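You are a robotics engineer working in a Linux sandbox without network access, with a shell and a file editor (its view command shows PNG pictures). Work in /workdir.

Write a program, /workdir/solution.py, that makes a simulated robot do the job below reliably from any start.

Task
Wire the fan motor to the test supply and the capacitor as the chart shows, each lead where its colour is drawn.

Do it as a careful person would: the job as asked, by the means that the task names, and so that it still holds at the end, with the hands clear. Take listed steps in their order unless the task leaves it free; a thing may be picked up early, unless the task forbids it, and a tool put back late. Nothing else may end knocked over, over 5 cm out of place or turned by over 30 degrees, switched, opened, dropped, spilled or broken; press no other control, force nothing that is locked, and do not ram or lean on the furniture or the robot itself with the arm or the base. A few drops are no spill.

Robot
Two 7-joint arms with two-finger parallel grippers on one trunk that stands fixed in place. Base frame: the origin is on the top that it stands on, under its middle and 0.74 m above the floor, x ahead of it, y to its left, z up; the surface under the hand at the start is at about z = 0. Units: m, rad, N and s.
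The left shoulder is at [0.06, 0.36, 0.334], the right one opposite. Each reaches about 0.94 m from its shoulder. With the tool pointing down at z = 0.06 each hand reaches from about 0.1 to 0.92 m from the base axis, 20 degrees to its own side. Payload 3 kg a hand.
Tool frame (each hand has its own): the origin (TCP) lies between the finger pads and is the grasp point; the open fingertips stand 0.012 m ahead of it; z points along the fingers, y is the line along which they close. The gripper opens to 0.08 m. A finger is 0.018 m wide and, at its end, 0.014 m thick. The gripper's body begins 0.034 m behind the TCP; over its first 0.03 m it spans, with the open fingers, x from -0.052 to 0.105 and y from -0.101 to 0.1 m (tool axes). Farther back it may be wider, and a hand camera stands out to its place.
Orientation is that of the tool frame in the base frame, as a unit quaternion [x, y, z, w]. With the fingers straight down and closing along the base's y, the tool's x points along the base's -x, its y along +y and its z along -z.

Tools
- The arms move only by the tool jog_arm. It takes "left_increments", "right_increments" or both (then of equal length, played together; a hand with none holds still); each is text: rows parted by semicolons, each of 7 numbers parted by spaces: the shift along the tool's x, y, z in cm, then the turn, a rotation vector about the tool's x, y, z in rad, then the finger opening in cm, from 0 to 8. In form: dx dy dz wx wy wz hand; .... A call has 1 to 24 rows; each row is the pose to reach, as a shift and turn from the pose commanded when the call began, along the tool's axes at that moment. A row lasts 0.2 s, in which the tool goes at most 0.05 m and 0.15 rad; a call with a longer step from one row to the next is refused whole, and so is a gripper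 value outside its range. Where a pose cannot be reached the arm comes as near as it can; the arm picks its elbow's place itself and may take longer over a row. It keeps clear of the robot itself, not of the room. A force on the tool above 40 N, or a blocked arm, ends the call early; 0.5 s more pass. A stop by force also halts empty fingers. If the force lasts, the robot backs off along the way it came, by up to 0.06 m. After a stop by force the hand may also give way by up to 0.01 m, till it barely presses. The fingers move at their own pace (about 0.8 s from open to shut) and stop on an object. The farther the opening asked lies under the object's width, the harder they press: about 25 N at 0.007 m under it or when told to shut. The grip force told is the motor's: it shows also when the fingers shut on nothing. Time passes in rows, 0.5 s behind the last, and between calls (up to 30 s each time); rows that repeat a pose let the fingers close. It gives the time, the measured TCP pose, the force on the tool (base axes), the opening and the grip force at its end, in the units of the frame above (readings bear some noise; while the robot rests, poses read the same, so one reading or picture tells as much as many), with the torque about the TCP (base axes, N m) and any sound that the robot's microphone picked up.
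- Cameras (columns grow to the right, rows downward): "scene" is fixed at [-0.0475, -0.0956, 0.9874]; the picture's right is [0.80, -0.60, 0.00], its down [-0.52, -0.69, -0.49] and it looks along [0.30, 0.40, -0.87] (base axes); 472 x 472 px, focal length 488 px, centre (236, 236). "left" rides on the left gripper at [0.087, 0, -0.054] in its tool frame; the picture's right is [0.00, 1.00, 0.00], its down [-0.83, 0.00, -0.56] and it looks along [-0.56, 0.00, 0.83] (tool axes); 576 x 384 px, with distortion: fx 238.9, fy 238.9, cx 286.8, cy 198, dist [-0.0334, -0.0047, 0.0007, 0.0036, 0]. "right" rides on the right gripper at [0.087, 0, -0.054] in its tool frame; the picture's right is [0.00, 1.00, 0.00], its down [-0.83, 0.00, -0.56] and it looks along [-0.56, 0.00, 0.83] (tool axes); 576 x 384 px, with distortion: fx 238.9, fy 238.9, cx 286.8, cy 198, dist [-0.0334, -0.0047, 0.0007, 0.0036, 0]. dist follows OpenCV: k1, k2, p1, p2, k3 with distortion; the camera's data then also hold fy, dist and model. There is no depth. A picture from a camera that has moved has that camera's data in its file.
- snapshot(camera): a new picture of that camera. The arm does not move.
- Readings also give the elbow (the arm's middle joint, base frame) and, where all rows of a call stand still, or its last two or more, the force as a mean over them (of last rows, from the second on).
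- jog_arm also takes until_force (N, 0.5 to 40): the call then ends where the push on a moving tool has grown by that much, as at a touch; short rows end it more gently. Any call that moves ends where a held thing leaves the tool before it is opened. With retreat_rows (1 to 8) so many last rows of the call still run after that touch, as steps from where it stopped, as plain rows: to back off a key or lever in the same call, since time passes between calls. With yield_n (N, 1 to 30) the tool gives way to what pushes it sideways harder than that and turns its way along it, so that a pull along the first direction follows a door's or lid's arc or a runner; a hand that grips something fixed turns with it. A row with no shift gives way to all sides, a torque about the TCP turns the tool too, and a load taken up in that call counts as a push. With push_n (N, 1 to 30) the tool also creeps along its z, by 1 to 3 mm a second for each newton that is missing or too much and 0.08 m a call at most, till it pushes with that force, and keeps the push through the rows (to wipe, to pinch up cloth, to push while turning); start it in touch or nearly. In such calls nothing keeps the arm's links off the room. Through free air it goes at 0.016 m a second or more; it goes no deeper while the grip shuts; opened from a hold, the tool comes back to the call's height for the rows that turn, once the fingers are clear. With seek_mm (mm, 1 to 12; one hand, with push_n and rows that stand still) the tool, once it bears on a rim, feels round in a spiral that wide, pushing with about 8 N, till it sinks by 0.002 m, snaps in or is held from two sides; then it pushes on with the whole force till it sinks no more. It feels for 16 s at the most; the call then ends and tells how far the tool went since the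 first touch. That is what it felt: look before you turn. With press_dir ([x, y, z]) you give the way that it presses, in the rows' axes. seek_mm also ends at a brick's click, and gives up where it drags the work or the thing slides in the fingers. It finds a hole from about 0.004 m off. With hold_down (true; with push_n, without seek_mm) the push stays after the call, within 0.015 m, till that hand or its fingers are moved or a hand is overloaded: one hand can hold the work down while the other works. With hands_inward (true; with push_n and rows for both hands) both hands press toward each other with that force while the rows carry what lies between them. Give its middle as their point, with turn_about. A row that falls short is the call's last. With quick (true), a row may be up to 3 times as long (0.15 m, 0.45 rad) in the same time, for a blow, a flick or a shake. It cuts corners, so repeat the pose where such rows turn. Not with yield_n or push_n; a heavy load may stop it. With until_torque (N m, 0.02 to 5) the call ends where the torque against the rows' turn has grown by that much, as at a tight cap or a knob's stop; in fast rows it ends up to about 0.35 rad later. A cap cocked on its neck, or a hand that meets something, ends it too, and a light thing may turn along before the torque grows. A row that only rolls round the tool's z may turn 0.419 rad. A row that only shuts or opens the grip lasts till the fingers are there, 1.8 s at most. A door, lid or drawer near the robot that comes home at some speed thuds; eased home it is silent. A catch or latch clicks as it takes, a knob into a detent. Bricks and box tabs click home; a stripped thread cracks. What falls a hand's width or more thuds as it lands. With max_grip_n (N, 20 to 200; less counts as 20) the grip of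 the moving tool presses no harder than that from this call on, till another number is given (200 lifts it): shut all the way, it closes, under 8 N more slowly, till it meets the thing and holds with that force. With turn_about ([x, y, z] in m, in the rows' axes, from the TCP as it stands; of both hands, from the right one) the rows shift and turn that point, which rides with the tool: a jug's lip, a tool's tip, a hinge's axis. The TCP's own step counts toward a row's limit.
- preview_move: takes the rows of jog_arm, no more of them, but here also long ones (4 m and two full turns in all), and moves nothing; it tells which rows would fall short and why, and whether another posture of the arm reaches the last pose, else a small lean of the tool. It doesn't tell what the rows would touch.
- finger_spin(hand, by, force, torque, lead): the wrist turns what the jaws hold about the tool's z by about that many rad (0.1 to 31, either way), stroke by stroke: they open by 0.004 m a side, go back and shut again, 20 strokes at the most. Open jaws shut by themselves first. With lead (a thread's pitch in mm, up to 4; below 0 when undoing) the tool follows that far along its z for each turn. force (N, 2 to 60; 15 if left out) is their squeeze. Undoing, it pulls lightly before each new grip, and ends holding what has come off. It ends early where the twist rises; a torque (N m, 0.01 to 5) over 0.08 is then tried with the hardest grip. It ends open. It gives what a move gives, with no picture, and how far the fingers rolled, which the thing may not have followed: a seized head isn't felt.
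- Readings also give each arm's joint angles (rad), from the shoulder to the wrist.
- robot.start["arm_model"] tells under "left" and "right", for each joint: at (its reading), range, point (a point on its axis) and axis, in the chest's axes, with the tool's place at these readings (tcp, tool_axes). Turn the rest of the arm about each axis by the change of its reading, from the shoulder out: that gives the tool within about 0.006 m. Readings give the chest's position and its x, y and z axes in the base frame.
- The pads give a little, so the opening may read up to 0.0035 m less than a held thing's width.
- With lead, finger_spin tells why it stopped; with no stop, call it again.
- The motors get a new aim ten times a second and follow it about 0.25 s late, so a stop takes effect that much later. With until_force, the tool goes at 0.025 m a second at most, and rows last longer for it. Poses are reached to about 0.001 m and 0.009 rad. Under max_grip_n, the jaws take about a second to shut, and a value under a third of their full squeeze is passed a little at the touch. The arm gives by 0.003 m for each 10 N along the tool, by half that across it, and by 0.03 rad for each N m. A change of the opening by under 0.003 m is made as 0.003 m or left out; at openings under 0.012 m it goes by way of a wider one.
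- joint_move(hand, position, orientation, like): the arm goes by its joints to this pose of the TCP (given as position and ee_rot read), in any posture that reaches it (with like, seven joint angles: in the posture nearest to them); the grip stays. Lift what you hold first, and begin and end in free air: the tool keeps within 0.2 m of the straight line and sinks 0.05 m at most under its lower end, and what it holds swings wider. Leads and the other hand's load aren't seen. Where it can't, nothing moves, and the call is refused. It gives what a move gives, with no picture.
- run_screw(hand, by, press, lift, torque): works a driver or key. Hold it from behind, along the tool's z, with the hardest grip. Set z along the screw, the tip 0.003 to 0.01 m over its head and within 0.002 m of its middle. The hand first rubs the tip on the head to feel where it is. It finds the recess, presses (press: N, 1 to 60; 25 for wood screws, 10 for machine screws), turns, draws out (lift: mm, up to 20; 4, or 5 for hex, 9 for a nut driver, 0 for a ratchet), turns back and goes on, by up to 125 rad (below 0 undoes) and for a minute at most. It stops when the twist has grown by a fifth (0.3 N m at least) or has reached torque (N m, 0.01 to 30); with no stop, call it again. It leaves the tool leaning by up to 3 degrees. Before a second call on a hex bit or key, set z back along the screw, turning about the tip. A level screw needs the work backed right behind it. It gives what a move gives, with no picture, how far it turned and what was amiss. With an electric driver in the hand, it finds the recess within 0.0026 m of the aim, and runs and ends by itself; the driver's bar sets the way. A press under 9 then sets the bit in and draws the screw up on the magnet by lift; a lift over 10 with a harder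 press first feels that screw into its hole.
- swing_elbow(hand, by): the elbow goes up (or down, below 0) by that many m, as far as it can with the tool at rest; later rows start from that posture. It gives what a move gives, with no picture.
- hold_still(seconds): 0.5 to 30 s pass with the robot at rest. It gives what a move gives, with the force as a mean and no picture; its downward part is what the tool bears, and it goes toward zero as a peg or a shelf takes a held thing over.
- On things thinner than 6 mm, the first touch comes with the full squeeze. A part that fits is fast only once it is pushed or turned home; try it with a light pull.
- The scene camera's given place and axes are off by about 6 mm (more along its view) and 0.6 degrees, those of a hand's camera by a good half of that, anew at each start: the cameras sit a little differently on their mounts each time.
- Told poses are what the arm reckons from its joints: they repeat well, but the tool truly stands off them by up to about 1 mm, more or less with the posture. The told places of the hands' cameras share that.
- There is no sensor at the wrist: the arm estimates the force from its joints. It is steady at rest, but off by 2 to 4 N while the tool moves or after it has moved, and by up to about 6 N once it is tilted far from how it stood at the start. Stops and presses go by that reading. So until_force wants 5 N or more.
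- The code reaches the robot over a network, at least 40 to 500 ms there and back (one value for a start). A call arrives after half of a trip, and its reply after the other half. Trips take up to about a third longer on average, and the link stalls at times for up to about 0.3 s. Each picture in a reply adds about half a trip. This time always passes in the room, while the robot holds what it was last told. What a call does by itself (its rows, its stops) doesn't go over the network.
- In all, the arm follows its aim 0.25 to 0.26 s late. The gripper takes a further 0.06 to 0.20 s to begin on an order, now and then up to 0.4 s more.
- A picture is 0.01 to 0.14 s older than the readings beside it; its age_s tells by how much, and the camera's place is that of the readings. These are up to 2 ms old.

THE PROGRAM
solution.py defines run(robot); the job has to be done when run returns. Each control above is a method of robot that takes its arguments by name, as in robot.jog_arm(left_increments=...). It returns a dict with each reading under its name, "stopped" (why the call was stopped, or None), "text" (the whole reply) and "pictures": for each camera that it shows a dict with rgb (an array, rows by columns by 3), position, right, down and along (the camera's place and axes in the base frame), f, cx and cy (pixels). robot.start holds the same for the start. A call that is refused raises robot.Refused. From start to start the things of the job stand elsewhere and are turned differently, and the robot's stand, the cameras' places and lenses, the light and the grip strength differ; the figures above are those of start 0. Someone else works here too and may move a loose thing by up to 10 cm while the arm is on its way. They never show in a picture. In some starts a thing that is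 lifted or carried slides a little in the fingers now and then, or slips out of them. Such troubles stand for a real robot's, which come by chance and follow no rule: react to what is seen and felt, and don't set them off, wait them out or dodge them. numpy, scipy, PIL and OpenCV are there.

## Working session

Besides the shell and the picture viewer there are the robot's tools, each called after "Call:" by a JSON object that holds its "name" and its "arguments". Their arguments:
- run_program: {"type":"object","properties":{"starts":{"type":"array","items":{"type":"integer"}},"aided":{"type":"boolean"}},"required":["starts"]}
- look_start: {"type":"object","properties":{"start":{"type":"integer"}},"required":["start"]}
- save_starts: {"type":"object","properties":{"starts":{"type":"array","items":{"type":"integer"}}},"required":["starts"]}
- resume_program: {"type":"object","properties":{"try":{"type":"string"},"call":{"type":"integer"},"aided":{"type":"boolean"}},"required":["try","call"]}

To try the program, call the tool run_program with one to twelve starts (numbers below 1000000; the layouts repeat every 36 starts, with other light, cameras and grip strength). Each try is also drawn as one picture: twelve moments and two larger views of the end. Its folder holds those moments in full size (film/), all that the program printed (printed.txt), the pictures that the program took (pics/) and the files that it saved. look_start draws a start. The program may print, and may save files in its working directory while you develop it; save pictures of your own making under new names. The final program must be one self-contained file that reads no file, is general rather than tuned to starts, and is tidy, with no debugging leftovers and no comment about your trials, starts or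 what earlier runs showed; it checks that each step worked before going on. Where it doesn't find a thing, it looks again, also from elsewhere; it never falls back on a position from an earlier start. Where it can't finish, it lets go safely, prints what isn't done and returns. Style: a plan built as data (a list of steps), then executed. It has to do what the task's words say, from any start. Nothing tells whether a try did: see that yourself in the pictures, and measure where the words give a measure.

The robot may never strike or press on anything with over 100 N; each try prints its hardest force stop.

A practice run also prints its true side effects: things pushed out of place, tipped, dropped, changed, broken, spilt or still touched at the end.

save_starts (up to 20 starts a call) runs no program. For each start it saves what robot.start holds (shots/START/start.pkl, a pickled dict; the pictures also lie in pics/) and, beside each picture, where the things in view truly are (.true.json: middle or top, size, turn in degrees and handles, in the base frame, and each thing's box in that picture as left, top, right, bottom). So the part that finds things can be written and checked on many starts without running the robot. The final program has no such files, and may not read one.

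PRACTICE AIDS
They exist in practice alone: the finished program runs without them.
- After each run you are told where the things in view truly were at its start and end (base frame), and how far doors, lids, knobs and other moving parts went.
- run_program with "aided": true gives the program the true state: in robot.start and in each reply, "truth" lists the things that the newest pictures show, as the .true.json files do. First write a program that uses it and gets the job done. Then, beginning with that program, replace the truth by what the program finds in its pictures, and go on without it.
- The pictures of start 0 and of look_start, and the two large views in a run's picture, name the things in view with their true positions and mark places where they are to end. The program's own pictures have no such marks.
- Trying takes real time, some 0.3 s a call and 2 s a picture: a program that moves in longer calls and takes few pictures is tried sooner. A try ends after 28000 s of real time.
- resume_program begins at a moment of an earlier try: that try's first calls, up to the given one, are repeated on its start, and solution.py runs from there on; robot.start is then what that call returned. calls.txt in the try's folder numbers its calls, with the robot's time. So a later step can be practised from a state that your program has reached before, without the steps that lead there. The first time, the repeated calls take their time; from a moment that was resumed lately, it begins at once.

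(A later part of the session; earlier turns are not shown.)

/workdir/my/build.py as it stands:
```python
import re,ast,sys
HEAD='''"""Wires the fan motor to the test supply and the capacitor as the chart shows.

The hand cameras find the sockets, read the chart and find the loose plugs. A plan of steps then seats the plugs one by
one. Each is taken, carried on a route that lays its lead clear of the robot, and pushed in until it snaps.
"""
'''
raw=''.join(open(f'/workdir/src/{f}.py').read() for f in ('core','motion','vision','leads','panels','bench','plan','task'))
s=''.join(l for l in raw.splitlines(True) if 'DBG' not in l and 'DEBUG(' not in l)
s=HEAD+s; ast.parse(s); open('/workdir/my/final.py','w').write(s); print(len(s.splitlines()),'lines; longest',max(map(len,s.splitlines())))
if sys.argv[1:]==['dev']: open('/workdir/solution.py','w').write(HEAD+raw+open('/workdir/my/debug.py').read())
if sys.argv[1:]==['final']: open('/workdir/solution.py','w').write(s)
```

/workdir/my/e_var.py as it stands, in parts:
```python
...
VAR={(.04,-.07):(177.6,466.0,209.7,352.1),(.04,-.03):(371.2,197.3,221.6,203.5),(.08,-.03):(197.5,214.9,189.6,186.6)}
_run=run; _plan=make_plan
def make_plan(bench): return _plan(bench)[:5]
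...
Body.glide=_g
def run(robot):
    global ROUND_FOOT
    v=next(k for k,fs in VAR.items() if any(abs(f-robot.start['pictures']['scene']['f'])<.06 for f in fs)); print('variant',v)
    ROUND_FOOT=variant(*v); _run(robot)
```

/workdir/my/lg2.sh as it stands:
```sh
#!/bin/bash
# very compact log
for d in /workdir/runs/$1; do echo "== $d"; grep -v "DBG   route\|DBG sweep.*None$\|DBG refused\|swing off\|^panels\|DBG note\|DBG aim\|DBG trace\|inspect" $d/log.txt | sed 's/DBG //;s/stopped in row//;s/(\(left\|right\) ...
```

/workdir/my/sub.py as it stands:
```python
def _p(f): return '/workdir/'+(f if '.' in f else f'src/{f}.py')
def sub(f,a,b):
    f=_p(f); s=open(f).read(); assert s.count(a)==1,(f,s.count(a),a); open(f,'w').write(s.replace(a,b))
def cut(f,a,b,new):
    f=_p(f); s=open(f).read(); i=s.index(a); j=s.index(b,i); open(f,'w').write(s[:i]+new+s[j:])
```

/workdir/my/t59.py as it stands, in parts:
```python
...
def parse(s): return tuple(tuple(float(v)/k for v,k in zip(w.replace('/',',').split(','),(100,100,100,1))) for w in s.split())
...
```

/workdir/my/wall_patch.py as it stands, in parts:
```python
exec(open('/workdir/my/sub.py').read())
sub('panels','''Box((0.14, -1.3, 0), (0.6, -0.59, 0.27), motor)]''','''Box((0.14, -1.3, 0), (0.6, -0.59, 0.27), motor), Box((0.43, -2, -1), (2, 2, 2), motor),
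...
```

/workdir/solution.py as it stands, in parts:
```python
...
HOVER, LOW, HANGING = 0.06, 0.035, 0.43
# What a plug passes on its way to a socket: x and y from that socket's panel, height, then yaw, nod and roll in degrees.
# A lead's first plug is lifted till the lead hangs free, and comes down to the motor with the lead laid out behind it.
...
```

```bash
cd /workdir && export OMP_NUM_THREADS=1 && python - <<'E'
exec(open('/workdir/my/sub.py').read())
sub('plan',"# What a plug passes on its way to a socket: x and y from that socket's panel, height, then yaw, nod and roll in degrees.","# What a plug passes on its way to a socket: x and y from the socket's panel, height, and yaw, nod and roll in degrees.")
s=open('/workdir/my/e_var.py').read()
s=s[s.index('_run=run;'):s.index('def run(robot)')]
open('/workdir/my/e_cap.py','w').write('\n'+s)
E
python my/build.py dev; cat my/e_cap.py >> solution.py; python -c "import ast;ast.parse(open('solution.py').read())"
```

```text
1879 lines; longest 120
```

Call:
{"name": "run_program", "arguments": {"starts": [262,298,334,243,279,315,245,281,317], "aided": true}}

```text
start 262: the program ran to its end; ended at 900 s after 429 calls; force stops 0; side effects: rt yellow lead is still touched; picture: runs/064_start262/film.png
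truly, at the start (base frame, m): black patch lead middle [0.162, 0.883, 0.003]; black plug middle [0.191, 0.773, 0.007], turned -178.0 degrees; red patch lead middle [0.354, 0.88, 0.003]; red plug middle [0.349, 0.766, 0.007], turned -169.0 degrees; red plug middle [0.4, 0.776, 0.007], turned -169.0 degrees; yellow patch lead middle [0.093, 0.113, 0.003]; yellow plug middle [0.099, 0.227, 0.007], turned -16.0 degrees; yellow plug middle [0.149, 0.212, 0.007], turned -16.0 degrees; blue patch lead middle [0.235, 0.015, 0.003]; blue plug middle [0.199, 0.123, 0.007], turned 5.0 degrees; blue plug middle [0.251, 0.128, 0.007], turned 5.0 degrees
truly, at the end (base frame, m): black patch lead middle [0.162, 0.883, 0.003]; black plug middle [0.139, 0.771, 0.007], turned -178.0 degrees; black plug middle [0.191, 0.773, 0.007], turned -178.0 degrees; yellow patch lead middle [0.129, 0.376, 0.013]; yellow plug middle [0.014, 0.235, 0.007], turned 119.0 degrees; yellow plug middle [0.198, 0.52, 0.042], turned -90.0 degrees; blue patch lead middle [0.178, 0.365, 0.021]; blue plug middle [0.198, 0.255, 0.042], turned -90.0 degrees; blue plug middle [0.198, 0.48, 0.042], turned -90.0 degrees
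the left arm did not keep to its way
there is no way to take the yellow lead to FEED
there is no way to take the yellow lead to FEED
there is no way to take the yellow lead to FEED
there is no room to take the blue lead
no hand can get at FEED
Not wired: LIVE, NEUTRAL, COMMON, MAIN, FEED

start 298: the program ran to its end; ended at 810 s after 378 calls; force stops 0; side effects: none; picture: runs/064_start298/film.png
truly, at the start (base frame, m): red patch lead middle [0.354, 0.88, 0.003]; red plug middle [0.349, 0.766, 0.007], turned -169.0 degrees; yellow patch lead middle [0.093, 0.113, 0.003]; blue patch lead middle [0.235, 0.015, 0.003]
truly, at the end (base frame, m): black patch lead middle [0.162, 0.883, 0.003]; black plug middle [0.139, 0.771, 0.007], turned -178.0 degrees; black plug middle [0.191, 0.773, 0.007], turned -178.0 degrees; yellow patch lead middle [0.18, 0.394, 0.017]; yellow plug middle [0.198, 0.295, 0.042], turned -90.0 degrees; yellow plug middle [0.197, 0.52, 0.042], turned -90.0 degrees; blue patch lead middle [0.18, 0.359, 0.022]; blue plug middle [0.198, 0.255, 0.042], turned -90.0 degrees; blue plug middle [0.198, 0.48, 0.042], turned -90.0 degrees
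Not wired: LIVE, NEUTRAL, COMMON, MAIN

start 334: the program ran to its end; ended at 963 s after 379 calls; force stops 0; side effects: none; picture: runs/064_start334/film.png
truly, at the start (base frame, m): black patch lead middle [0.162, 0.883, 0.003]; black plug middle [0.139, 0.771, 0.007], turned -178.0 degrees; black plug middle [0.191, 0.773, 0.007], turned -178.0 degrees; red patch lead middle [0.354, 0.88, 0.003]; red plug middle [0.348, 0.766, 0.007], turned -169.0 degrees; red plug middle [0.4, 0.776, 0.007], turned -169.0 degrees; blue patch lead middle [0.235, 0.015, 0.003]; blue plug middle [0.251, 0.128, 0.007], turned 5.0 degrees
truly, at the end (base frame, m): black patch lead middle [0.162, 0.883, 0.003]; black plug middle [0.139, 0.771, 0.007], turned -178.0 degrees; black plug middle [0.191, 0.773, 0.007], turned -178.0 degrees; red patch lead middle [0.354, 0.88, 0.003]; red plug middle [0.348, 0.766, 0.007], turned -169.0 degrees; red plug middle [0.4, 0.776, 0.007], turned -169.0 degrees; yellow patch lead middle [0.183, 0.396, 0.016]; yellow plug middle [0.198, 0.295, 0.042], turned -90.0 degrees; yellow plug middle [0.198, 0.52, 0.042], turned -90.0 degrees; blue patch lead middle [0.178, 0.361, 0.022]; blue plug middle [0.198, 0.255, 0.042], turned -90.0 degrees; blue plug middle [0.198, 0.48, 0.042], turned -90.0 degrees
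Not wired: LIVE, NEUTRAL, COMMON, MAIN

start 243: the program ran to its end; ended at 3024 s after 1034 calls; force stops 2, the hardest at 63 N; side effects: rt blue lead a on the floor; rt blue lead b on the floor; picture: runs/064_start243/film.png
truly, at the start (base frame, m): black patch lead middle [-0.022, 0.818, 0.003]; black plug middle [-0.007, 0.706, 0.007], turned -159.0 degrees; black plug middle [0.041, 0.724, 0.007], turned -159.0 degrees; red patch lead middle [0.2, 0.869, 0.003]; red plug middle [0.132, 0.778, 0.007], turned 156.0 degrees; red plug middle [0.179, 0.757, 0.007], turned 156.0 degrees; blue patch lead middle [0.308, 0.058, 0.003]; blue plug middle [0.301, 0.172, 0.007], turned -10.0 degrees; blue plug middle [0.353, 0.163, 0.007], turned -10.0 degrees
truly, at the end (base frame, m): black patch lead middle [-0.022, 0.818, 0.003]; black plug middle [-0.007, 0.706, 0.007], turned -159.0 degrees; black plug middle [0.041, 0.724, 0.007], turned -159.0 degrees; red patch lead middle [0.2, 0.869, 0.003]; red plug middle [0.132, 0.778, 0.007], turned 156.0 degrees; red plug middle [0.179, 0.757, 0.007], turned 156.0 degrees; yellow plug middle [0.153, 0.071, 0.007], turned 41.0 degrees
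the left hand was held up on its way
the fingers do not hold the yellow lead
there is no way to take the yellow lead to LINK
there is no way to take the yellow lead to LINK
the plug did not snap into START
the plug did not snap into START
the left hand was held up on its way
no loose blue plug was found
no loose blue plug was found
no loose blue plug was found
no loose blue plug was found
no loose blue plug was found
no loose blue plug was found
no loose blue plug was found
no loose blue plug was found
no loose blue plug was found
Not wired: LIVE, NEUTRAL, COMMON, MAIN, LINK, START, FEED, OUT

start 279: the program ran to its end; ended at 953 s after 403 calls; force stops 1, the hardest at 40 N; side effects: none; picture: runs/064_start279/film.png
truly, at the start (base frame, m): red patch lead middle [0.2, 0.869, 0.003]; yellow patch lead middle [0.013, 0.126, 0.003]; yellow plug middle [0.057, 0.231, 0.007], turned -36.0 degrees; yellow plug middle [0.099, 0.2, 0.007], turned -36.0 degrees; blue patch lead middle [0.308, 0.058, 0.003]; blue plug middle [0.301, 0.172, 0.007], turned -10.0 degrees; blue plug middle [0.353, 0.163, 0.007], turned -10.0 degrees
truly, at the end (base frame, m): black patch lead middle [-0.022, 0.818, 0.003]; black plug middle [-0.007, 0.706, 0.007], turned -159.0 degrees; black plug middle [0.041, 0.724, 0.007], turned -159.0 degrees; red patch lead middle [0.2, 0.869, 0.003]; red plug middle [0.132, 0.778, 0.007], turned 156.0 degrees; red plug middle [0.179, 0.757, 0.007], turned 156.0 degrees; yellow patch lead middle [0.188, 0.396, 0.018]; yellow plug middle [0.198, 0.295, 0.042], turned -90.0 degrees; yellow plug middle [0.198, 0.52, 0.042], turned -90.0 degrees; blue patch lead middle [0.178, 0.361, 0.023]; blue plug middle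 [0.198, 0.255, 0.042], turned -90.0 degrees; blue plug middle [0.198, 0.48, 0.042], turned -90.0 degrees
Not wired: LIVE, NEUTRAL, COMMON, MAIN

start 315: the program ran to its end; ended at 1400 s after 608 calls; force stops 1, the hardest at 45 N; side effects: none; picture: runs/064_start315/film.png
truly, at the start (base frame, m): black patch lead middle [-0.022, 0.818, 0.003]; black plug middle [-0.007, 0.706, 0.007], turned -159.0 degrees; black plug middle [0.041, 0.724, 0.007], turned -159.0 degrees; red patch lead middle [0.2, 0.869, 0.003]; red plug middle [0.132, 0.778, 0.007], turned 156.0 degrees; red plug middle [0.179, 0.757, 0.007], turned 156.0 degrees; yellow patch lead middle [0.013, 0.126, 0.003]; blue patch lead middle [0.308, 0.058, 0.003]; blue plug middle [0.301, 0.172, 0.007], turned -10.0 degrees; blue plug middle [0.353, 0.163, 0.007], turned -10.0 degrees
truly, at the end (base frame, m): black patch lead middle [-0.022, 0.818, 0.003]; black plug middle [-0.007, 0.706, 0.007], turned -159.0 degrees; black plug middle [0.041, 0.724, 0.007], turned -159.0 degrees; red patch lead middle [0.2, 0.869, 0.003]; red plug middle [0.132, 0.778, 0.007], turned 156.0 degrees; red plug middle [0.179, 0.757, 0.007], turned 156.0 degrees; yellow patch lead middle [0.16, 0.384, 0.01]; yellow plug middle [0.155, 0.448, 0.008], turned -62.0 degrees; yellow plug middle [0.128, 0.259, 0.009], turned 29.0 degrees; blue patch lead middle [0.183, 0.362, 0.021]; blue plug middle [0.198, 0.255, 0.042], turned -90.0 degrees; blue plug middle [0.198, 0.48, 0.042], turned -90.0 degrees
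the left hand was held up on its way
the left hand was held up on its way
the plug did not snap into LINK
there is no way to take the yellow lead to LINK
there is no way to take the yellow lead to LINK
there is no way to take the yellow lead to LINK
Not wired: LIVE, NEUTRAL, COMMON, MAIN, LINK, FEED

start 245: the program ran to its end; ended at 1000 s after 429 calls; force stops 0; side effects: none; picture: runs/064_start245/film.png
truly, at the start (base frame, m): red patch lead middle [0.205, 0.931, 0.003]; yellow patch lead middle [0.004, 0.125, 0.003]; yellow plug middle [-0.009, 0.238, 0.007], turned -6.0 degrees; yellow plug middle [0.042, 0.233, 0.007], turned -6.0 degrees; blue patch lead middle [0.24, 0.055, 0.003]; blue plug middle [0.206, 0.164, 0.007], turned 4.0 degrees; blue plug middle [0.258, 0.168, 0.007], turned 4.0 degrees
truly, at the end (base frame, m): black plug middle [0.118, 0.764, 0.007], turned -174.0 degrees; red patch lead middle [0.205, 0.931, 0.003]; red plug middle [0.191, 0.818, 0.007], turned -174.0 degrees; yellow patch lead middle [0.172, 0.4, 0.02]; yellow plug middle [0.198, 0.295, 0.042], turned -90.0 degrees; yellow plug middle [0.198, 0.52, 0.042], turned -90.0 degrees; blue patch lead middle [0.176, 0.361, 0.023]; blue plug middle [0.198, 0.255, 0.042], turned -90.0 degrees; blue plug middle [0.198, 0.48, 0.042], turned -90.0 degrees
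Not wired: LIVE, NEUTRAL, COMMON, MAIN

start 281: the program ran to its end; ended at 2861 s after 1116 calls; force stops 2, the hardest at 55 N; side effects: rt blue lead is still touched; picture: runs/064_start281/film.png
truly, at the start (base frame, m): black patch lead middle [0.08, 0.871, 0.003]; black plug middle [0.067, 0.758, 0.007], turned -174.0 degrees; black plug middle [0.118, 0.764, 0.007], turned -174.0 degrees; red patch lead middle [0.206, 0.931, 0.003]; red plug middle [0.191, 0.818, 0.007], turned -174.0 degrees; red plug middle [0.243, 0.823, 0.007], turned -174.0 degrees; yellow patch lead middle [0.004, 0.125, 0.003]; yellow plug middle [-0.009, 0.238, 0.007], turned -6.0 degrees; blue patch lead middle [0.24, 0.055, 0.003]; blue plug middle [0.206, 0.164, 0.007], turned 4.0 degrees; blue plug middle [0.258, 0.168, 0.007], turned 4.0 degrees
truly, at the end (base frame, m): black patch lead middle [0.08, 0.871, 0.003]; black plug middle [0.067, 0.758, 0.007], turned -174.0 degrees; black plug middle [0.118, 0.764, 0.007], turned -174.0 degrees; red patch lead middle [0.206, 0.931, 0.003]; red plug middle [0.191, 0.818, 0.007], turned -174.0 degrees; red plug middle [0.243, 0.823, 0.007], turned -174.0 degrees; yellow patch lead middle [0.145, 0.516, 0.068]; yellow plug middle [0.189, 0.613, 0.012], turned 103.0 degrees; yellow plug middle [0.198, 0.52, 0.042], turned 93.0 degrees; blue patch lead middle [0.141, 0.304, 0.017]; blue plug middle [0.188, 0.44, 0.007], turned 111.0 degrees
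the plug did not snap into LINK
there is no way to take the yellow lead to LINK
there is no way to take the yellow lead to LINK
the left hand was held up on its way
the plug did not snap into START
there is no way to take the yellow lead to FEED
there is no way to take the yellow lead to FEED
there is no way to take the yellow lead to FEED
the plug did not snap into START
the left hand was held up on its way
the left hand was held up on its way
Not wired: LIVE, NEUTRAL, COMMON, MAIN, START, FEED, OUT

start 317: the program ran to its end; ended at 1439 s after 604 calls; force stops 0; side effects: none; picture: runs/064_start317/film.png
truly, at the start (base frame, m): yellow patch lead middle [0.004, 0.125, 0.003]; blue patch lead middle [0.24, 0.055, 0.003]; blue plug middle [0.258, 0.168, 0.007], turned 4.0 degrees
truly, at the end (base frame, m): red patch lead middle [0.206, 0.931, 0.003]; red plug middle [0.191, 0.818, 0.007], turned -174.0 degrees; yellow patch lead middle [0.179, 0.4, 0.008]; yellow plug middle [0.103, 0.236, 0.007], turned 151.0 degrees; yellow plug middle [0.198, 0.52, 0.042], turned -91.0 degrees; blue patch lead middle [0.185, 0.362, 0.02]; blue plug middle [0.198, 0.255, 0.042], turned -90.0 degrees; blue plug middle [0.198, 0.48, 0.042], turned -90.0 degrees
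the left hand was held up on its way
the plug did not snap into LINK
there is no way to take the yellow lead to FEED
there is no way to take the yellow lead to FEED
there is no way to take the yellow lead to FEED
no hand can get at FEED
Not wired: LIVE, NEUTRAL, COMMON, MAIN, FEED
```

```bash
cd /workdir; my/lg2.sh "064_start262" 130; my/lg2.sh "064_start315" 130;  my/lg2.sh "064_start317" 130
```

```text
== /workdir/runs/064_start262

GO yellow(0.151,0.226,75) l1/20/-20/24 skew S cost 23.5 t 140 snap 9 | grip [ 1.3 0.2 -0.3] w 0.0118
the left arm did not keep to its way
GO yellow(0.143,0.225,97) l1/20/-15/16 skew S cost 28.5 t 245 snap 11 | grip [1.4 0.5 0.8] tilt 87 | before [ 2.2 -0.7 0.5] tilt 87 F [0 1 1] |p12 [-8. 0.1 0.3] [-1 1 0] sunk6.0  |p28 [-7.8 0.2 0.3] [-30 -1 0]  |p28 [-7.1 0.3 0.2] [-30 -1 -1]  |pS8 [-6.8 0.2 0.1] [-1 1 0] |p30 [-5.2 0.2 0.2] [-30 -2 -1]  |p28 [-4.2 0.1 -0.1] [-25 -2 0]  |p14 [-4.2 0. -0.1] [-14 0 -6]  |p14 [-4.1 0. -0.1] [-16 -4 -13]  |p14 [-4. 0. 0.] [-14 1 -6]  |p14 [-4. 0. -0.1] [-13 0 -1]  |p14 [-4. 0. -0.2] [-13 0 4]  |p14 [-4. -0.1 -0.3] [-13 4 9]  |p14 [-3.8 -0.3 -1.7] [-12 5 12]  |p14 [-3.6 0. -1. ] [-15 -2 -3]  |p28 [-0.1 -0.3 -0.9] SNAP[-28 -3 -4]  |p15 [-0.2 -0.2 -1. ] SNAP[-17 -2 -3]  |pE [-0.2 -0.3 -1.1] SNAP[-7 1 -3] 
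there is no way to take the yellow lead to FEED
there is no way to take the yellow lead to FEED
there is no way to take the yellow lead to FEED
GO blue(0.250,0.141,94) l1/8/-12/5 skew S cost 13.3 t 492 snap 16 | grip [0.9 0.2 0.7] w 0.0118 | before [ -77.8 -280.4 -96. ] w 0.0118 F [0 1 1] |pC [ 2.4 0.1 -0.1] [-6 3 -3]  |pR [-7.4 0.3 0.9] [2 3 0]  |p28 [0.3 0.2 0.8] SNAP[-28 5 2]  |p15 [0.2 0.3 0.7] SNAP[-15 4 1]  |pE [0.2 0.3 0.7] SNAP[-8 4 1] 
GO blue(0.094,0.173,-103) r1/-15 -> (0.123,0.134,-105) cost 7.1 t 666 snap 18
there is no room to take the blue lead
GO blue(0.095,0.175,-101) l0/-40 skew -> (0.195,0.135,-75) cost 5.5 t 687 snap 19 | grip [-6.2 -1.1 1.5] w 0.0118
GO blue(0.192,0.142,-77) r1/0/40/24 S cost 7.5 t 731 snap 21 | grip [ 0.3 -0.5 0.2] w 0.0118 | before [0.4 0.1 0.1] w 0.0118 F [0 1 2] |p12 [-3.9 0.3 0.2] [0 0 2] sunk6.5  |p28 [ 1.5 -0.4 0.5] SNAP[-27 -3 0]  |p15 [ 1.6 -0.2 0.3] SNAP[-15 -1 1]  |pE [ 1.6 -0.1 0.2] SNAP[-12 -3 1]  |no hand can get at FEED
end 899.8 ['LINK', 'OUT', 'START'] |Not wired: LIVE, NEUTRAL, COMMON, MAIN, FEED
== /workdir/runs/064_start315

GO yellow(0.107,0.211,55) r0/20 skew -> (0.120,0.160,120) cost 8.4 t 86 snap 8 | grip [-3.5 -0.4 0.3] w 0.012
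GO yellow(0.141,0.178,76) l0/0 -> (0.145,0.135,90) cost 12.5 t 161 snap 11 | grip [0.4 0.1 0.4] w 0.012
GO yellow(0.169,0.160,58) l1/20/-15/16 skew S cost 13.5 t 224 snap 14 | grip [3.5 0.3 1.3] |sweep False 1 0.17 [ 0.2 -0.01 -0.11 0.02 0.05 -0.02 -0.07] [0.175 0.45 0.094] 4 changed by as much as was asked;  |sweep False 6 0.19 [-0.58 0.18 -0.15 0. -0.01 -0.03 -0.54] [0.173 0.457 0.093] 2 changed by as much as was asked; 
the left hand was held up on its way
GO yellow(0.087,0.140,-131) r0/0 -> (0.429,0.165,60) cost 5.8 t 405 snap 17 | grip [-1.4 0.6 0.4] w 0.012
GO yellow(0.433,0.167,131) l1/20/-15/16 skew S cost 16.8 t 527 snap 23 | grip [4.5 0.4 0.5] w 0.012 |sweep False 1 0.17 [ 0.31 -0.01 -0.03 0.02 0.01 -0.05 -0.01] [0.175 0.451 0.1 ] 2 changed by as much as was asked; 
the left hand was held up on its way
GO yellow(0.426,0.160,160) l1/20/-20/24 skew S cost 22.9 t 775 snap 29 | grip [ 2.4 -0.2 3.5] tilt 78 | before [ 3.3 -1. 3.1] tilt 78 F [-2 1 1] |p12 [-15.8 1.5 1.8] [-4 1 1] sunk4.5  |p28 [-15.7 1.6 1.9] [-26 -2 0]  |p14 [-15.8 1.5 1.7] [-14 2 6]  |p14 [-15.8 1.5 1.5] [-14 2 9]  |p14 [-15.4 1. -0.1] [-14 2 12]  |p14 [-15.4 0.9 0. ] [-14 2 6]  |p14 [-15.3 0.9 0.1] [-16 0 0]  |p14 [-15.3 0.9 0.2] [-13 -1 -6]  |p14 [-15.3 0.9 0.3] [-16 -3 -12]  |p14 [-15.3 0.9 0.3] [-14 -6 -15]  |p14 [-15.3 0.9 0.3] [-13 0 -6]  |p28 [-15.3 0.9 0.3] [-28 -4 -7]  |pS8 [-15.3 0.9 0.2] [-3 2 -3] |p30 [-15.3 0.9 0.3] [-32 -4 -4]  |p28 [-15.3 0.9 0.3] [-26 -2 -4]  |p14 [-15.3 0.9 0.2] [-13 0 3]  |p14 [-15.3 0.8 0.1] [-14 2 6]  |p14 [-15.3 0.8 0.1] [-17 0 0]  |p14 [-15.3 0.8 0.2] [-13 0 -3]  |p14 [-15.3 0.8 0.2] [-11 -3 -9]  |p14 [-15.3 0.8 0.3] [-13 -6 -15]  |p14 [-15.3 0.8 0.2] [-18 -2 -3]  |p28 [-15.3 0.8 0.3] [-27 -4 -4]  |KNOCK 4 passed its limit at 45 N (the readings [0.1675, 0.5241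, 0.0519] [0.4944, -0.3594, 0.5954] |pS14 [-15.3 0.8 0.2] [-3 2 0] |p30 [-15.2 0.8 0.2] [-29 -1 0]  |sweep False 1 0.08 [-0.12 -0. 0.02 0. -0.03 0.02 0.03] [0.169 0.457 0.09 ] 4 changed by as much as was asked; 
the plug did not snap into LINK
GO blue(0.356,0.175,77) l1/8/-12/5 S cost 9.6 t 1025 snap 31 | grip [-0.8 -0.4 0.4] w 0.012 | before [-0.6 -0.5 -0.6] tilt 93 w 0.012 F [-1 1 1] |pC [ 2.7 0.2 -1.1] [-6 3 -2]  |pR [-8. 0.6 0.2] [-2 3 1]  |p28 [-1.2 0.5 0.4] SNAP[-23 6 3]  |p15 [-1.1 0.4 0.4] SNAP[-14 7 3]  |pE [-1.1 0.5 0.4] SNAP[-10 6 3] 
GO blue(0.103,0.159,-117) r1/0/40/24 S cost 9.5 t 1206 snap 33 | grip [1. 0.5 0.7] w 0.012 | before [ 0.6 -0.2 -0. ] w 0.012 F [-1 0 -2] |p12 [0.1 0.1 0.4] SNAP[-2 2 -2] sunk5.8  |p15 [ 0.1 -0.1 0.7] SNAP[-15 0 -3]  |pE [ 0.1 -0.1 0.7] SNAP[-11 2 -3] 
there is no way to take the yellow lead to LINK
there is no way to take the yellow lead to LINK
there is no way to take the yellow lead to LINK
end 1400.0 ['OUT', 'START'] |Not wired: LIVE, NEUTRAL, COMMON, MAIN, LINK, FEED
== /workdir/runs/064_start317

GO yellow(0.044,0.243,83) l0/20 skew -> (0.070,0.185,150) cost 9.3 t 94 snap 8 | grip [1.9 0.5 1.1]
GO yellow(0.078,0.216,106) l1/20/-20/24 skew S cost 20.4 t 175 snap 11 | grip [4.2 0.5 0.5] |sweep False 7 0.19 [-0.23 -0.06 0.21 0.02 0.17 -0.03 -0.16] [0.218 0.207 0.126] 10 changed by as much as was asked; 
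the left hand was held up on its way
GO yellow(0.032,0.206,104) l0/20 skew -> (0.345,0.135,90) cost 13.7 t 427 snap 15 | grip [0.3 0.2 0.7] tilt 89
GO yellow(0.342,0.142,107) l1/20/-15/16 S cost 15.8 t 522 snap 18 | grip [2. 0. 2.7] tilt 75 | before [ 2.2 -0.4 2.1] tilt 75 F [0 1 1] |p12 [-14.8 1.8 4.1] [ 0 0 -1] sunk4.3  |p28 [-14.6 1.9 4.4] [-27 -4 -2]  |p14 [-14.7 2. 4.2] [-12 1 6]  |p14 [-14.7 1.9 3.9] [-15 2 11]  |p14 [-15.1 1.6 2.2] [-16 5 11]  |p14 [-14.5 0.6 -0.4] [-13 2 8]  |p14 [-14.4 0.7 -0.4] [-12 1 2]  |p14 [-14.4 0.7 -0.3] [-14 -1 -4]  |p14 [-14.2 0.7 -0.1] [-13 0 -10]  |p14 [-14.1 0.7 -0. ] [-12 -3 -14]  |p14 [-14.2 0.9 -0. ] [-16 -5 -20]  |p14 [-14. 1. -0.] [-17 -3 -14]  |p28 [-13.8 1.1 0.2] [-26 -3 -14]  |pS8 [-13.8 1.1 0.1] [-1 0 -1] |p30 [-13.4 1. 0.3] [-30 -2 -1]  |p28 [-13.4 1.1 0.3] [-27 -3 -1]  |p14 [-13.4 1. 0.1] [-12 1 6]  |p14 [-13.3 0.9 -0.1] [-18 0 8]  |p14 [-13.3 0.9 -0. ] [-15 0 3]  |p14 [-13.2 0.9 -0. ] [-14 -2 0]  |p14 [-13.1 1. 0.1] [-15 -4 -7]  |p14 [-12.9 1. 0.2] [-17 -5 -13]  |p14 [-12.9 1.1 0.5] [-14 -6 -19]  |p14 [-12.8 1.1 0.4] [-15 0 -1]  |p28 [-12.7 1.1 0.4] [-30 -1 -1]  |pS14 [-6.9 1.2 0.6] [-30 -3 -3]  |p30 [-6.8 1.2 0.6] [-30 -2 -3] 
the plug did not snap into LINK
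GO yellow(0.354,0.134,104) l1/20/-15/16 S cost 22.1 t 858 snap 22 | grip [ 1.3 -0.2 1.6] tilt 89 w 0.017 | before [ 2. -0.7 0.3] tilt 84 w 0.0163 F [ 0 0 -1] |p12 [-9.5 0.3 -0.7] [1 0 0] sunk3.8  |p28 [-9.4 0.3 -0.6] [-26 -3 -1]  |p14 [-9.3 0.3 -0.6] [-11 -1 -5]  |p14 [-9.1 0.3 -0.5] [-10 -4 -13]  |p14 [-9. 0.5 -0.4] [-18 -2 -6]  |p14 [-8.8 0.3 -0.5] [-13 -1 -2]  |p14 [-6.1 0.4 -1.3] [-11 0 5]  |p28 [-4.3 -0. -1.3] [-28 -2 1]  |pS8 [-0.4 -0.2 -2. ] SNAP[-2 0 0] |p15 [-0.4 -0.2 -1.9] SNAP[-16 -2 2]  |pE [-0.4 -0.1 -2. ] SNAP[-7 -2 2] 
there is no way to take the yellow lead to FEED
there is no way to take the yellow lead to FEED
there is no way to take the yellow lead to FEED
GO blue(0.246,0.183,91) l0/-15 cable8 -> (0.295,0.135,90) cost 6.0 t 1070 snap 27 | grip [-13. 16.7 0.5] w 0.0027
GO blue(0.294,0.136,92) l1/8/-12/5 S cost 9.0 t 1121 snap 30 | grip [-1.7 0. 0.1] | before [ -73.2 -291.6 -96.9] F [ 0 0 -1] |pC [ 2.8 -0.2 -0.4] [-5 1 0]  |pR [-7.7 0. -0.6] [0 1 1]  |p28 [-0.2 -0.1 -0.2] SNAP[-21 4 1]  |p15 [-0.2 -0.1 -0.2] SNAP[-15 4 1]  |pE [-0.2 -0.1 -0.2] SNAP[-8 4 1] 
GO blue(0.096,0.162,-120) r1/0/40/24 S cost 11.1 t 1281 snap 32 | grip [-0.9 -0.6 0.6] | before [-0.4 0.6 -0.4] F [2 0 0] |p12 [-3.4 0.1 0.6] [ 0 0 -1] sunk7.1  |p28 [ 1.2 -0.1 1.2] SNAP[-28 -2 0]  |p15 [1.1 0.1 1. ] SNAP[-16 -3 1]  |pE [1.1 0.2 0.9] SNAP[-13 -4 1]  |no hand can get at FEED
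end 1438.9 ['LINK', 'OUT', 'START'] |Not wired: LIVE, NEUTRAL, COMMON, MAIN, FEED
```

```bash
cd /workdir && my/lg2.sh "064_start243" 130; my/lg2.sh "064_start281" 130
```

```text
== /workdir/runs/064_start243

GO yellow(0.108,0.210,53) r0/20 skew -> (0.120,0.160,120) cost 8.4 t 96 snap 8 | grip [-1.2 0.1 0.3] w 0.012
GO yellow(0.161,0.189,63) r0/0 -> (0.195,0.110,60) cost 3.1 t 176 snap 11 | grip [-1.1 0.9 -0.2] w 0.012
GO yellow(0.210,0.114,38) l1/20/-15/16 skew S cost 9.3 t 264 snap 14 | grip [ 4.1 0.8 -0.8] |sweep False 1 0.17 [ 0.28 -0.01 -0.05 0.02 0.02 -0.04 -0.04] [0.173 0.454 0.099] 2 changed by as much as was asked; 
the left hand was held up on its way
GO yellow(0.206,0.121,67) l1/20/-20/24 S cost 15.6 t 491 snap 16 | grip [-0.4 0.4 5.8] tilt 68 w 0.0132 | before [ 1.3 -0.4 4.9] tilt 70 F [2 2 1] |p12 [-15.6 2.9 -0. ] [-5 2 -2] sunk3.1 MISS | before [-0.7 0. 3.9] tilt 63 F [3 0 1] |p12 [-10.3 -2.3 -6.5] [-4 -2 0] sunk5.3 MISS | before [-3.6 0.1 1.3] tilt 54 F [1 0 0] |p12 [ 0.3 -4.6 4.3] [-7 2 1] sunk10.6 MISS |p28 [13.1 -3.8 3.5] [-24 0 -4]  |p28 [13.1 -3.9 3.4] [-30 3 3]  |pS8 [13.1 -3.9 3.3] [0 1 0] |pR [-5.6 -4.2 3.8] [2 2 0]  |width 0.0 |width 0.0
the fingers do not hold the yellow lead
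there is no way to take the yellow lead to LINK
there is no way to take the yellow lead to LINK
GO blue(0.355,0.175,80) l1/0/-15/24 S cost 12.8 t 810 snap 22 | grip [-1.6 -0.1 1.3] w 0.012 |sweep False 1 0.04 [-0.2 0.03 -0.13 0. -0.04 0. -0. ] [0.172 0.451 0.092] 2 changed by as much as was asked; 
the plug did not snap into START
GO blue(0.084,0.183,-145) r1/-15 skew -> (0.431,0.166,60) cost 9.0 t 1014 snap 26 | grip [ 4.9 -0.5 0.6]
GO blue(0.443,0.165,34) l1/0/-15/24 S cost 20.5 t 1150 snap 34 | grip [-0.9 0.1 1.6] tilt 84 |KNOCK stopped passed its limit at 40 N (the readings are from [0.1722, 0.4767, 0.0759] [0.4939, -0.3598, 0.5962]
the plug did not snap into START
GO blue(0.173,0.212,-134) r0/-20 skew -> (0.195,0.085,-180) cost 6.7 t 1419 snap 38 | grip [-5.6 0. 3.6] tilt 73
GO blue(0.211,0.073,-131) l1/0/-15/24 S cost 29.6 t 1507 snap 42 | grip [ 1.8 -0.5 1.4] w 0.0156 |sweep False 3 0.2 [ 0.2 0.01 -0.24 0.02 0.08 -0.01 -0.09] [0.16 0.485 0.079] 10 changed by as much as was asked;  |KNOCK 1 passed its limit at 63 N (the readings [0.1943, 0.2313, 0.1184] [0.4937, -0.3588, 0.5956] |sweep False 1 0.42 [-0.45 -0.03 0.4 0.02 -0.04 -0.01 -0.04] [0.194 0.231 0.118] 1 passed its limit at 63 N (the readings are from 
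the left hand was held up on its way |no loose blue plug was found |no loose blue plug was found |no loose blue plug was found |no loose blue plug was found |no loose blue plug was found |no loose blue plug was found |no loose blue plug was found |no loose blue plug was found |no loose blue plug was found
end 3023.9 [] |Not wired: LIVE, NEUTRAL, COMMON, MAIN, LINK, START, FEED, OUT
== /workdir/runs/064_start281

GO yellow(0.045,0.243,84) l0/20 skew -> (0.070,0.185,150) cost 9.3 t 100 snap 8 | grip [4. 0.8 0.8] w 0.012
GO yellow(0.079,0.218,104) l1/20/-20/24 skew S cost 21.0 t 180 snap 11 | grip [3.7 0. 0.3] w 0.012 | before [ 4.9 -0.1 -3.2] tilt 81 F [2 0 4] |p12 [-18.7 4.1 0.9] [-5 0 -2] sunk4.3 MISS | before [ 1.8 -0.7 -6.5] tilt 69 w 0.012 F [1 2 3] |p12 [-11.9 -1.1 -2.3] [-6 4 2] sunk7.1 MISS | before [ -1.4 -0.8 -10. ] tilt 56 w 0.012 F [ 1 -1 1] |p12 [14.7 2.3 8.8] [0 1 1] sunk26.1  |sweep False 3 0.19 [-0.07 0.04 -0.53 0.06 -0.14 -0.03 -0.22] [0.22 0.33 0.123] 2 changed by as much as was asked; 
the plug did not snap into LINK
there is no way to take the yellow lead to LINK
there is no way to take the yellow lead to LINK
GO blue(0.257,0.179,93) l1/40 -> (0.295,0.135,90) cost 2.9 t 534 snap 17 | grip [0.9 0.2 0.8]
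GO blue(0.298,0.138,83) l1/0/-15/24 S cost 12.7 t 576 snap 19 | grip [-1.7 0.2 0.5] w 0.012 |sweep False 3 0.21 [ 0.33 -0.01 -0.11 0.04 0.04 -0.04 -0.05] [0.174 0.447 0.092] 6 changed by as much as was asked;  |sweep False 8 0.04 [-0.37 0.16 -0.31 -0. 0.02 -0.04 -0.57] [0.171 0.453 0.091] 4 changed by as much as was asked; 
the left hand was held up on its way
GO blue(0.085,0.139,-123) r0/0 -> (0.431,0.167,60) cost 8.1 t 724 snap 23 | grip [-0.7 -0. 0.9] w 0.012
GO blue(0.435,0.165,133) l1/0/-15/24 S cost 20.5 t 850 snap 28 | grip [2.6 0.5 3.2] tilt 102 |KNOCK stopped passed its limit at 47 N (the readings are from [0.1729, 0.4747, 0.0779] [0.4939, -0.3597, 0.596]
the plug did not snap into START
GO blue(0.165,0.197,-47) l0/-40 skew -> (0.120,0.135,-30) cost 6.6 t 1086 snap 31 | grip [-7.3 0.2 -0.1] w 0.0116
GO blue(0.107,0.134,-54) l1/0 -> (0.145,0.135,-30) cost 9.7 t 1168 snap 35 | grip [ 0. -0.3 1.1] tilt 92
GO blue(0.144,0.129,-40) r1/0 -> (0.431,0.167,60) cost 4.1 t 1254 snap 39 | grip [ 1.8 -0. 2.4] w 0.0165
GO yellow(0.125,0.208,-115) r0/-20 -> (0.170,0.110,-150) cost 6.8 t 1351 snap 42 | grip [-2.9 -0.1 2.9] tilt 98
GO yellow(0.158,0.179,168) r1/40 skew -> (0.045,0.185,150) cost 10.0 t 1415 snap 44 | grip [ 5.9 -0.4 3.4] tilt 102
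GO yellow(0.041,0.186,151) l1/20/-15/16 S cost 17.2 t 1487 snap 47 | grip [ 1.5 -0.1 0.8] w 0.012 | before [ 1.6 -0.7 0. ] tilt 97 w 0.012 F [1 0 0] |p12 [-14. -0.3 -2.1] [-2 1 1] sunk6.8  |p28 [-13.1 -0.1 -1.5] [-30 0 2]  |p14 [-13. 0. -1.5] [-16 -1 -3]  |p14 [-11. -0.2 -0.6] [-10 -1 -6]  |p14 [-8.1 0.3 1.3] [-11 -3 -8]  |p14 [-7.3 0.3 1. ] [-10 -1 -2]  |p28 [-2.1 0.4 1.2] SNAP[-27 -2 -3]  |p15 [-2.2 0.4 1.1] SNAP[-15 -1 0]  |pE [-2.2 0.4 1. ] SNAP[-6 1 -2] 
there is no way to take the yellow lead to FEED
there is no way to take the yellow lead to FEED
there is no way to take the yellow lead to FEED
GO blue(0.445,0.165,35) l1/0/-15/24 S cost 12.6 t 1847 snap 55 | grip [-0.3 0.3 2.7] w 0.0159 |KNOCK stopped passed its limit at 55 N (the readings are from [0.1695, 0.4804, 0.0773] [0.4947, -0.3599, 0.596]
the plug did not snap into START
GO blue(0.107,0.209,-82) r1/-15 -> (0.145,0.135,0) cost 6.8 t 2076 snap 58 | grip [0.9 0.5 0.3] w 0.012
GO blue(0.149,0.131,-4) l1/0/-15/24 S cost 26.8 t 2152 snap 62 | grip [-1. 0. 0.8] w 0.012 |sweep False 1 0.14 [ 0.18 -0.01 -0.07 0.02 0.05 -0.01 -0.07] [0.173 0.447 0.092] 5 changed by as much as was asked;  |sweep False 1 0.13 [ 0.18 -0.02 -0.07 0.03 0.04 -0. -0.06] [0.171 0.446 0.092] 1 changed by as much as was asked; 
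the left hand was held up on its way
GO blue(0.095,0.183,-80) l1/-15 -> (0.170,0.160,0) cost 6.5 t 2338 snap 65 | grip [-1.4 -0.1 -0.6] w 0.012
GO blue(0.173,0.148,-55) r0/-20 -> (0.145,0.135,0) cost 3.6 t 2400 snap 69 | grip [-1.6 0.1 1. ] w 0.012
GO blue(0.140,0.122,-63) l1/0/-15/24 S cost 35.1 t 2490 snap 73 | grip [-1.7 -0.5 0.3] w 0.012 |sweep False 1 0.08 [ 0.14 -0.01 -0.01 0.02 0.02 -0.01 -0.02] [0.173 0.446 0.092] 5 changed by as much as was asked;  |sweep False 1 0.04 [-0.13 0.04 -0.21 0. -0.01 0. -0.02] [0.171 0.452 0.091] 2 changed by as much as was asked; 
the left hand was held up on its way
GO blue(0.147,0.206,-65) l1/-15 skew -> (0.170,0.160,0) cost 8.9 t 2682 snap 76 | grip [0.7 0.1 0.7] tilt 87
GO blue(0.144,0.159,-56) l0/-40 -> (0.145,0.135,-30) cost 1.7 t 2766 snap 80 | grip [-2.5 -0.6 1.1] tilt 88 w 0.012
end 2861.3 ['LINK'] |Not wired: LIVE, NEUTRAL, COMMON, MAIN, START, FEED, OUT
```

```bash
cd /workdir && for s in 298 334 279 245; do my/lg2.sh "064_start$s" 80 | cut -c1-330; done; grep -n "FOOT\|foot" src/core.py
```

```text
== /workdir/runs/064_start298

GO yellow(0.152,0.225,74) r0/20 -> (0.320,0.135,90) cost 4.9 t 90 snap 7 | grip [ 1. -0.5 0.8]
GO yellow(0.374,0.174,43) l1/20/-15/16 S cost 7.7 t 186 snap 10 | grip [-0.6 -0.1 0.6] | before [-1.1 -0.2 0.2] F [-1 -2 0] |p12 [-4.3 0.3 0.7] [-1 -2 1] sunk7.3  |p28 [-0.1 0.2 0.9] SNAP[-22 -3 0]  |p15 [0. 0.2 0.9] SNAP[-18 -2 0]  |pE [0. 0.2 0.8] SNAP[-7 -1 1] 
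GO yellow(0.115,0.188,-106) r1/-15 -> (0.145,0.173,-105) cost 3.4 t 356 snap 12 | grip [ 0.5 -0.4 0.2]
GO yellow(0.147,0.173,-105) r1/10/48/5 S cost 16.1 t 391 snap 14 | grip [ 1. 0.5 -0. ] | before [ 0.3 -0.6 0.4] F [2 1 0] |p12 [6.8 0.7 0.5] [ 2 0 -1] sunk8.1  |pR [-3. 1. 0.5] [ 1 -1 -1]  |p28 [0.5 0.3 0.8] SNAP[-28 2 -1]  |p15 [0.4 0.4 0.7] SNAP[-15 1 -1]  |pE [0.4 0.5 0.6] SNAP[-12 1 -1] 
GO blue(0.251,0.140,94) l1/8/-12/5 skew S cost 12.8 t 456 snap 16 | grip [ 0.7 -0.4 -0.2] | before [ -69. -304.2 -99.1] F [ 0 -1 0] |pC [ 3.1 0.2 -0.3] [-4 -3 0]  |pR [-7.3 -0.4 -0.1] [ 0 -2 -2]  |p28 [-0.8 -0.2 -0.2] SNAP[-27 0 -1]  |p15 [-0.8 -0.2 -0.2] SNAP[-17 0 -1]  |pE [-0.8 -0.2 -0.2] SNAP[-7 -2 -1] 
GO blue(0.103,0.150,-117) r1/0/40/24 S cost 8.6 t 636 snap 18 | grip [-0.4 0.2 0.3] | before [-0.1 -0.4 0. ] F [ 2 -1 0] |p12 [-2. 0.5 -0.7] [-7 3 -2] sunk4.0 MISS |p28 [ 1.2 0.4 -0. ] SNAP[-27 0 -1]  |p15 [ 1.2 0.5 -0.1] SNAP[-15 1 -1]  |pE [ 1.2 0.5 -0.1] SNAP[-12 3 -2] 
end 810.0 ['FEED', 'LINK', 'OUT', 'START'] |Not wired: LIVE, NEUTRAL, COMMON, MAIN
== /workdir/runs/064_start334

GO yellow(0.153,0.224,74) r0/20 -> (0.320,0.135,90) cost 4.3 t 102 snap 7 | grip [-0. -0.5 0.3]
GO yellow(0.335,0.148,48) l1/20/-15/16 S cost 7.6 t 211 snap 10 | grip [0.4 0.5 0.5] | before [-1.3 1.1 0.5] F [ 1 0 -1] |p12 [-3.9 0.1 0.6] [0 0 0] sunk7.5  |p28 [0.9 0. 0.7] SNAP[-27 0 -1]  |p15 [0.9 0.1 0.6] SNAP[-15 -1 0]  |pE [0.9 0. 0.6] SNAP[-6 0 0] 
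GO yellow(0.110,0.188,-109) r1/-15 -> (0.145,0.172,-105) cost 4.1 t 425 snap 12 | grip [1.8 1. 1.1]
GO yellow(0.147,0.171,-105) r1/10/48/5 S cost 14.6 t 467 snap 14 | grip [ 1.8 0.3 -0.4] w 0.012 | before [ 1.7 0.3 -0.8] w 0.012 F [ 0 -2 0] |pC [ 0.5 -0.7 -0.1] [-10 -2 -2]  | before [ 2.5 -0.1 -1. ] w 0.012 F [-1 -1 -1] |p12 [ 2.3 -0.8 0.7] [-4 0 -4] sunk7.3  |pR [-6.9 -0.4 0.5] [-2 0 -1]  |p28 [-5.7 -0.9 0.7] [-27 -2 0]  |p28
GO blue(0.250,0.139,95) l1/8/-12/5 skew S cost 12.7 t 558 snap 16 | grip [-0.6 -0.9 0.5] | before [ -73.5 -299.3 -96.4] F [ 2 -1 1] |pC [ 2.4 -0.3 -0.2] [-4 -4 -2]  |pR [-7. 0.2 0.4] [ 0 -2 0]  |p28 [ 0.5 -0.2 1. ] SNAP[-19 0 2]  |p15 [ 0.7 -0.2 1. ] SNAP[-18 -1 2]  |pE [ 0.7 -0.2 0.9] SNAP[-8 -1 2] 
GO blue(0.095,0.157,-121) r1/0/40/24 S cost 9.8 t 782 snap 18 | grip [1.7 0.8 0.3] | before [1.5 0. 0.6] F [-2 1 0] |p12 [-7.3 -0.6 0.5] [-4 0 -2] sunk6.1  |p28 [-2.9 -0.9 0.5] SNAP[-28 0 -2]  |p15 [-2.9 -0.7 0.3] SNAP[-16 -2 -2]  |pE [-2.9 -0.6 0.2] SNAP[-12 -1 -1] 
end 962.9 ['FEED', 'LINK', 'OUT', 'START'] |Not wired: LIVE, NEUTRAL, COMMON, MAIN
== /workdir/runs/064_start279

GO yellow(0.105,0.211,55) r0/20 skew -> (0.120,0.160,120) cost 8.5 t 101 snap 7 | grip [-0.8 -0.6 0.5]
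GO yellow(0.139,0.178,76) l0/0 -> (0.145,0.135,90) cost 12.7 t 182 snap 10 | grip [ 2.3 -0.2 0.2]
GO yellow(0.166,0.157,62) l1/20/-20/24 S cost 13.2 t 252 snap 13 | grip [-1.2 0.1 -0. ] | before [-0.7 -0.4 -0.6] tilt 89 F [-1 -1 0] |p12 [-2.2 0.7 0.8] [-2 0 -2] sunk7.8  |p28 [-1.2 0.6 0.8] [-26 -2 -2]  |p28 [-1.1 0.6 0.8] [-27 -3 -2]  |pS8 [2.6 0.3 0.7] SNAP[-2 -2 -1] |p15 [2.6 0.3 0.8] SNAP[-14 -3 -1]  |pE [2.6 0.3 0.7] SNA
GO yellow(0.077,0.193,-117) r1/-15 skew -> (0.145,0.173,-105) cost 7.1 t 452 sna | grip [1.9 0.1 0.5]
GO yellow(0.144,0.172,-106) r1/10/48/5 S cost 16.4 t 495 snap 17 | grip [-1.1 0.6 -0.7] w 0.0119 | before [-0.5 -0.5 -1.2] w 0.0119 F [4 1 2] |pC [1.5 1. 0.1] [-2 4 0]  |pR [-6.1 -0. 0.2] [3 4 2]  |p28 [4.4 0.1 0.5] SNAP[-27 3 4]  |p15 [4.3 0.3 0.4] SNAP[-15 2 4]  |pE [4.2 0.3 0.3] SNAP[-11 2 4] 
GO blue(0.355,0.173,81) l1/8/-12/5 S cost 9.9 t 575 snap 19 | grip [-0.8 0.4 0.4] | before [-0.4 -0. 0.1] F [ 0 -2 0] |pC [ 2.7 -0. -0.4] [-5 -1 -1]  |pR [-7.6 -0.3 0. ] [ 1 1 -2]  |p28 [2.4 0.1 0.6] SNAP[-25 1 1]  |p15 [2.4 0.1 0.6] SNAP[-15 2 1]  |pE [2.4 0.1 0.5] SNAP[-5 0 1] 
GO blue(0.087,0.160,-123) r1/0/40/24 S cost 12.1 t 775 snap 21 | grip [0.3 0.5 0.5] | before [ 0.2 -0.2 0.2] F [2 0 1] |p12 [-2.7 1.1 1. ] [1 0 2] sunk13.1  |p28 [-2.4 1. 1.1] [-28 0 1]  |p28 [-2.4 1. 1.1] [-28 1 1]  |KNOCK 18 passed its limit at 40 N (the readin [0.3853, 0.7682, 0.5062] [0.1878,  |pS8 [2.8 1.5 1.1] SNAP[0 0 3] 
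end 953.3 ['FEED', 'LINK', 'OUT', 'START'] |Not wired: LIVE, NEUTRAL, COMMON, MAIN
== /workdir/runs/064_start245

GO yellow(0.042,0.245,84) l0/20 skew -> (0.070,0.185,150) cost 9.3 t 94 snap 8 | grip [3. 0.2 0.2]
GO yellow(0.081,0.227,99) r0/20 -> (0.070,0.185,150) cost 6.2 t 164 snap 11 | grip [ 0.1 -0.7 0.4]
GO yellow(0.078,0.216,107) l1/20/-20/22 skew S cost 20.5 t 247 snap 14 | grip [3.8 0.5 0.6] | before [ 3.7 0.6 -0.8] tilt 82 F [ 0 -1 1] |p12 [-14.5 1.2 4.3] [-2 -1 1] sunk5.9  |p28 [-14.3 1.3 4.4] [-28 -4 0]  |p14 [-14.3 1.3 4.1] [-13 1 6]  |p14 [-12.4 0.8 1.9] [-12 0 7]  |p14 [-8.5 0.1 0.5] [-12 0 8]  |p14 [-7.5 -0.1 -0.7] [-1
GO yellow(0.093,0.198,-97) r1/-15 -> (0.145,0.172,-105) cost 5.2 t 464 snap 16 | grip [-0.3 0.1 0.4]
GO yellow(0.149,0.183,-90) r1/10/48/5 skew S cost 18.8 t 502 snap 18 | grip [-0.3 0.9 0.5] | before [0.7 0.1 0.6] tilt 89 F [1 0 2] |pC [0.7 1.5 0.5] [-5 3 1]  | before [ 0.3 -0.6 0.2] tilt 89 F [2 1 0] |p12 [4.3 1.3 0.6] [1 0 1] sunk6.0  |pR [-5.2 1.1 0.1] [2 0 1]  |p28 [-4.7 1. 0.3] [-29 1 1]  |p28 [-2.7 1.4 0.3] [-26 1 0]  |p
GO blue(0.257,0.181,93) l1/20 -> (0.295,0.135,90) cost 3.2 t 592 snap 20 | grip [-0.6 -0.5 0.6]
GO blue(0.298,0.137,84) l1/8/-12/5 S cost 9.7 t 633 snap 22 | grip [-1.3 -0.1 0.9] | before [ -74.4 -292.9 -97. ] F [1 0 1] |pC [2.2 0.6 0.1] [-6 1 2]  |pR [-7.4 0.3 -0.2] [ 0 -1 1]  |p28 [1.9 0.3 0. ] SNAP[-23 2 0]  |p15 [1.9 0.4 0. ] SNAP[-16 2 1]  |pE [ 1.9 0.4 -0.1] SNAP[-6 0 1] 
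GO blue(0.097,0.159,-119) r1/0/40/24 S cost 10.0 t 823 snap 24 | grip [-0.8 0.3 0.9] | before [-0.5 -0.3 0.3] F [1 0 0] |p12 [-4.2 1.8 0.9] [0 0 0] sunk12.0  |p28 [-3.8 1.5 1.2] [-29 0 -1]  |p28 [-1.9 1.7 1.1] [-28 0 -2]  |pS8 [1.6 1.7 0.9] SNAP[ 2 1 -2] |p15 [1.7 1.7 1. ] SNAP[-15 0 -1]  |pE [1.7 1.7 1. ] SNAP[-13 -1 1] 
end 1000.4 ['FEED', 'LINK', 'OUT', 'START'] |Not wired: LIVE, NEUTRAL, COMMON, MAIN
114:# Balls (link, x, y, z, radius) that fill the arm; link 0 is the foot, link 8 the tool, its fingers last.
```

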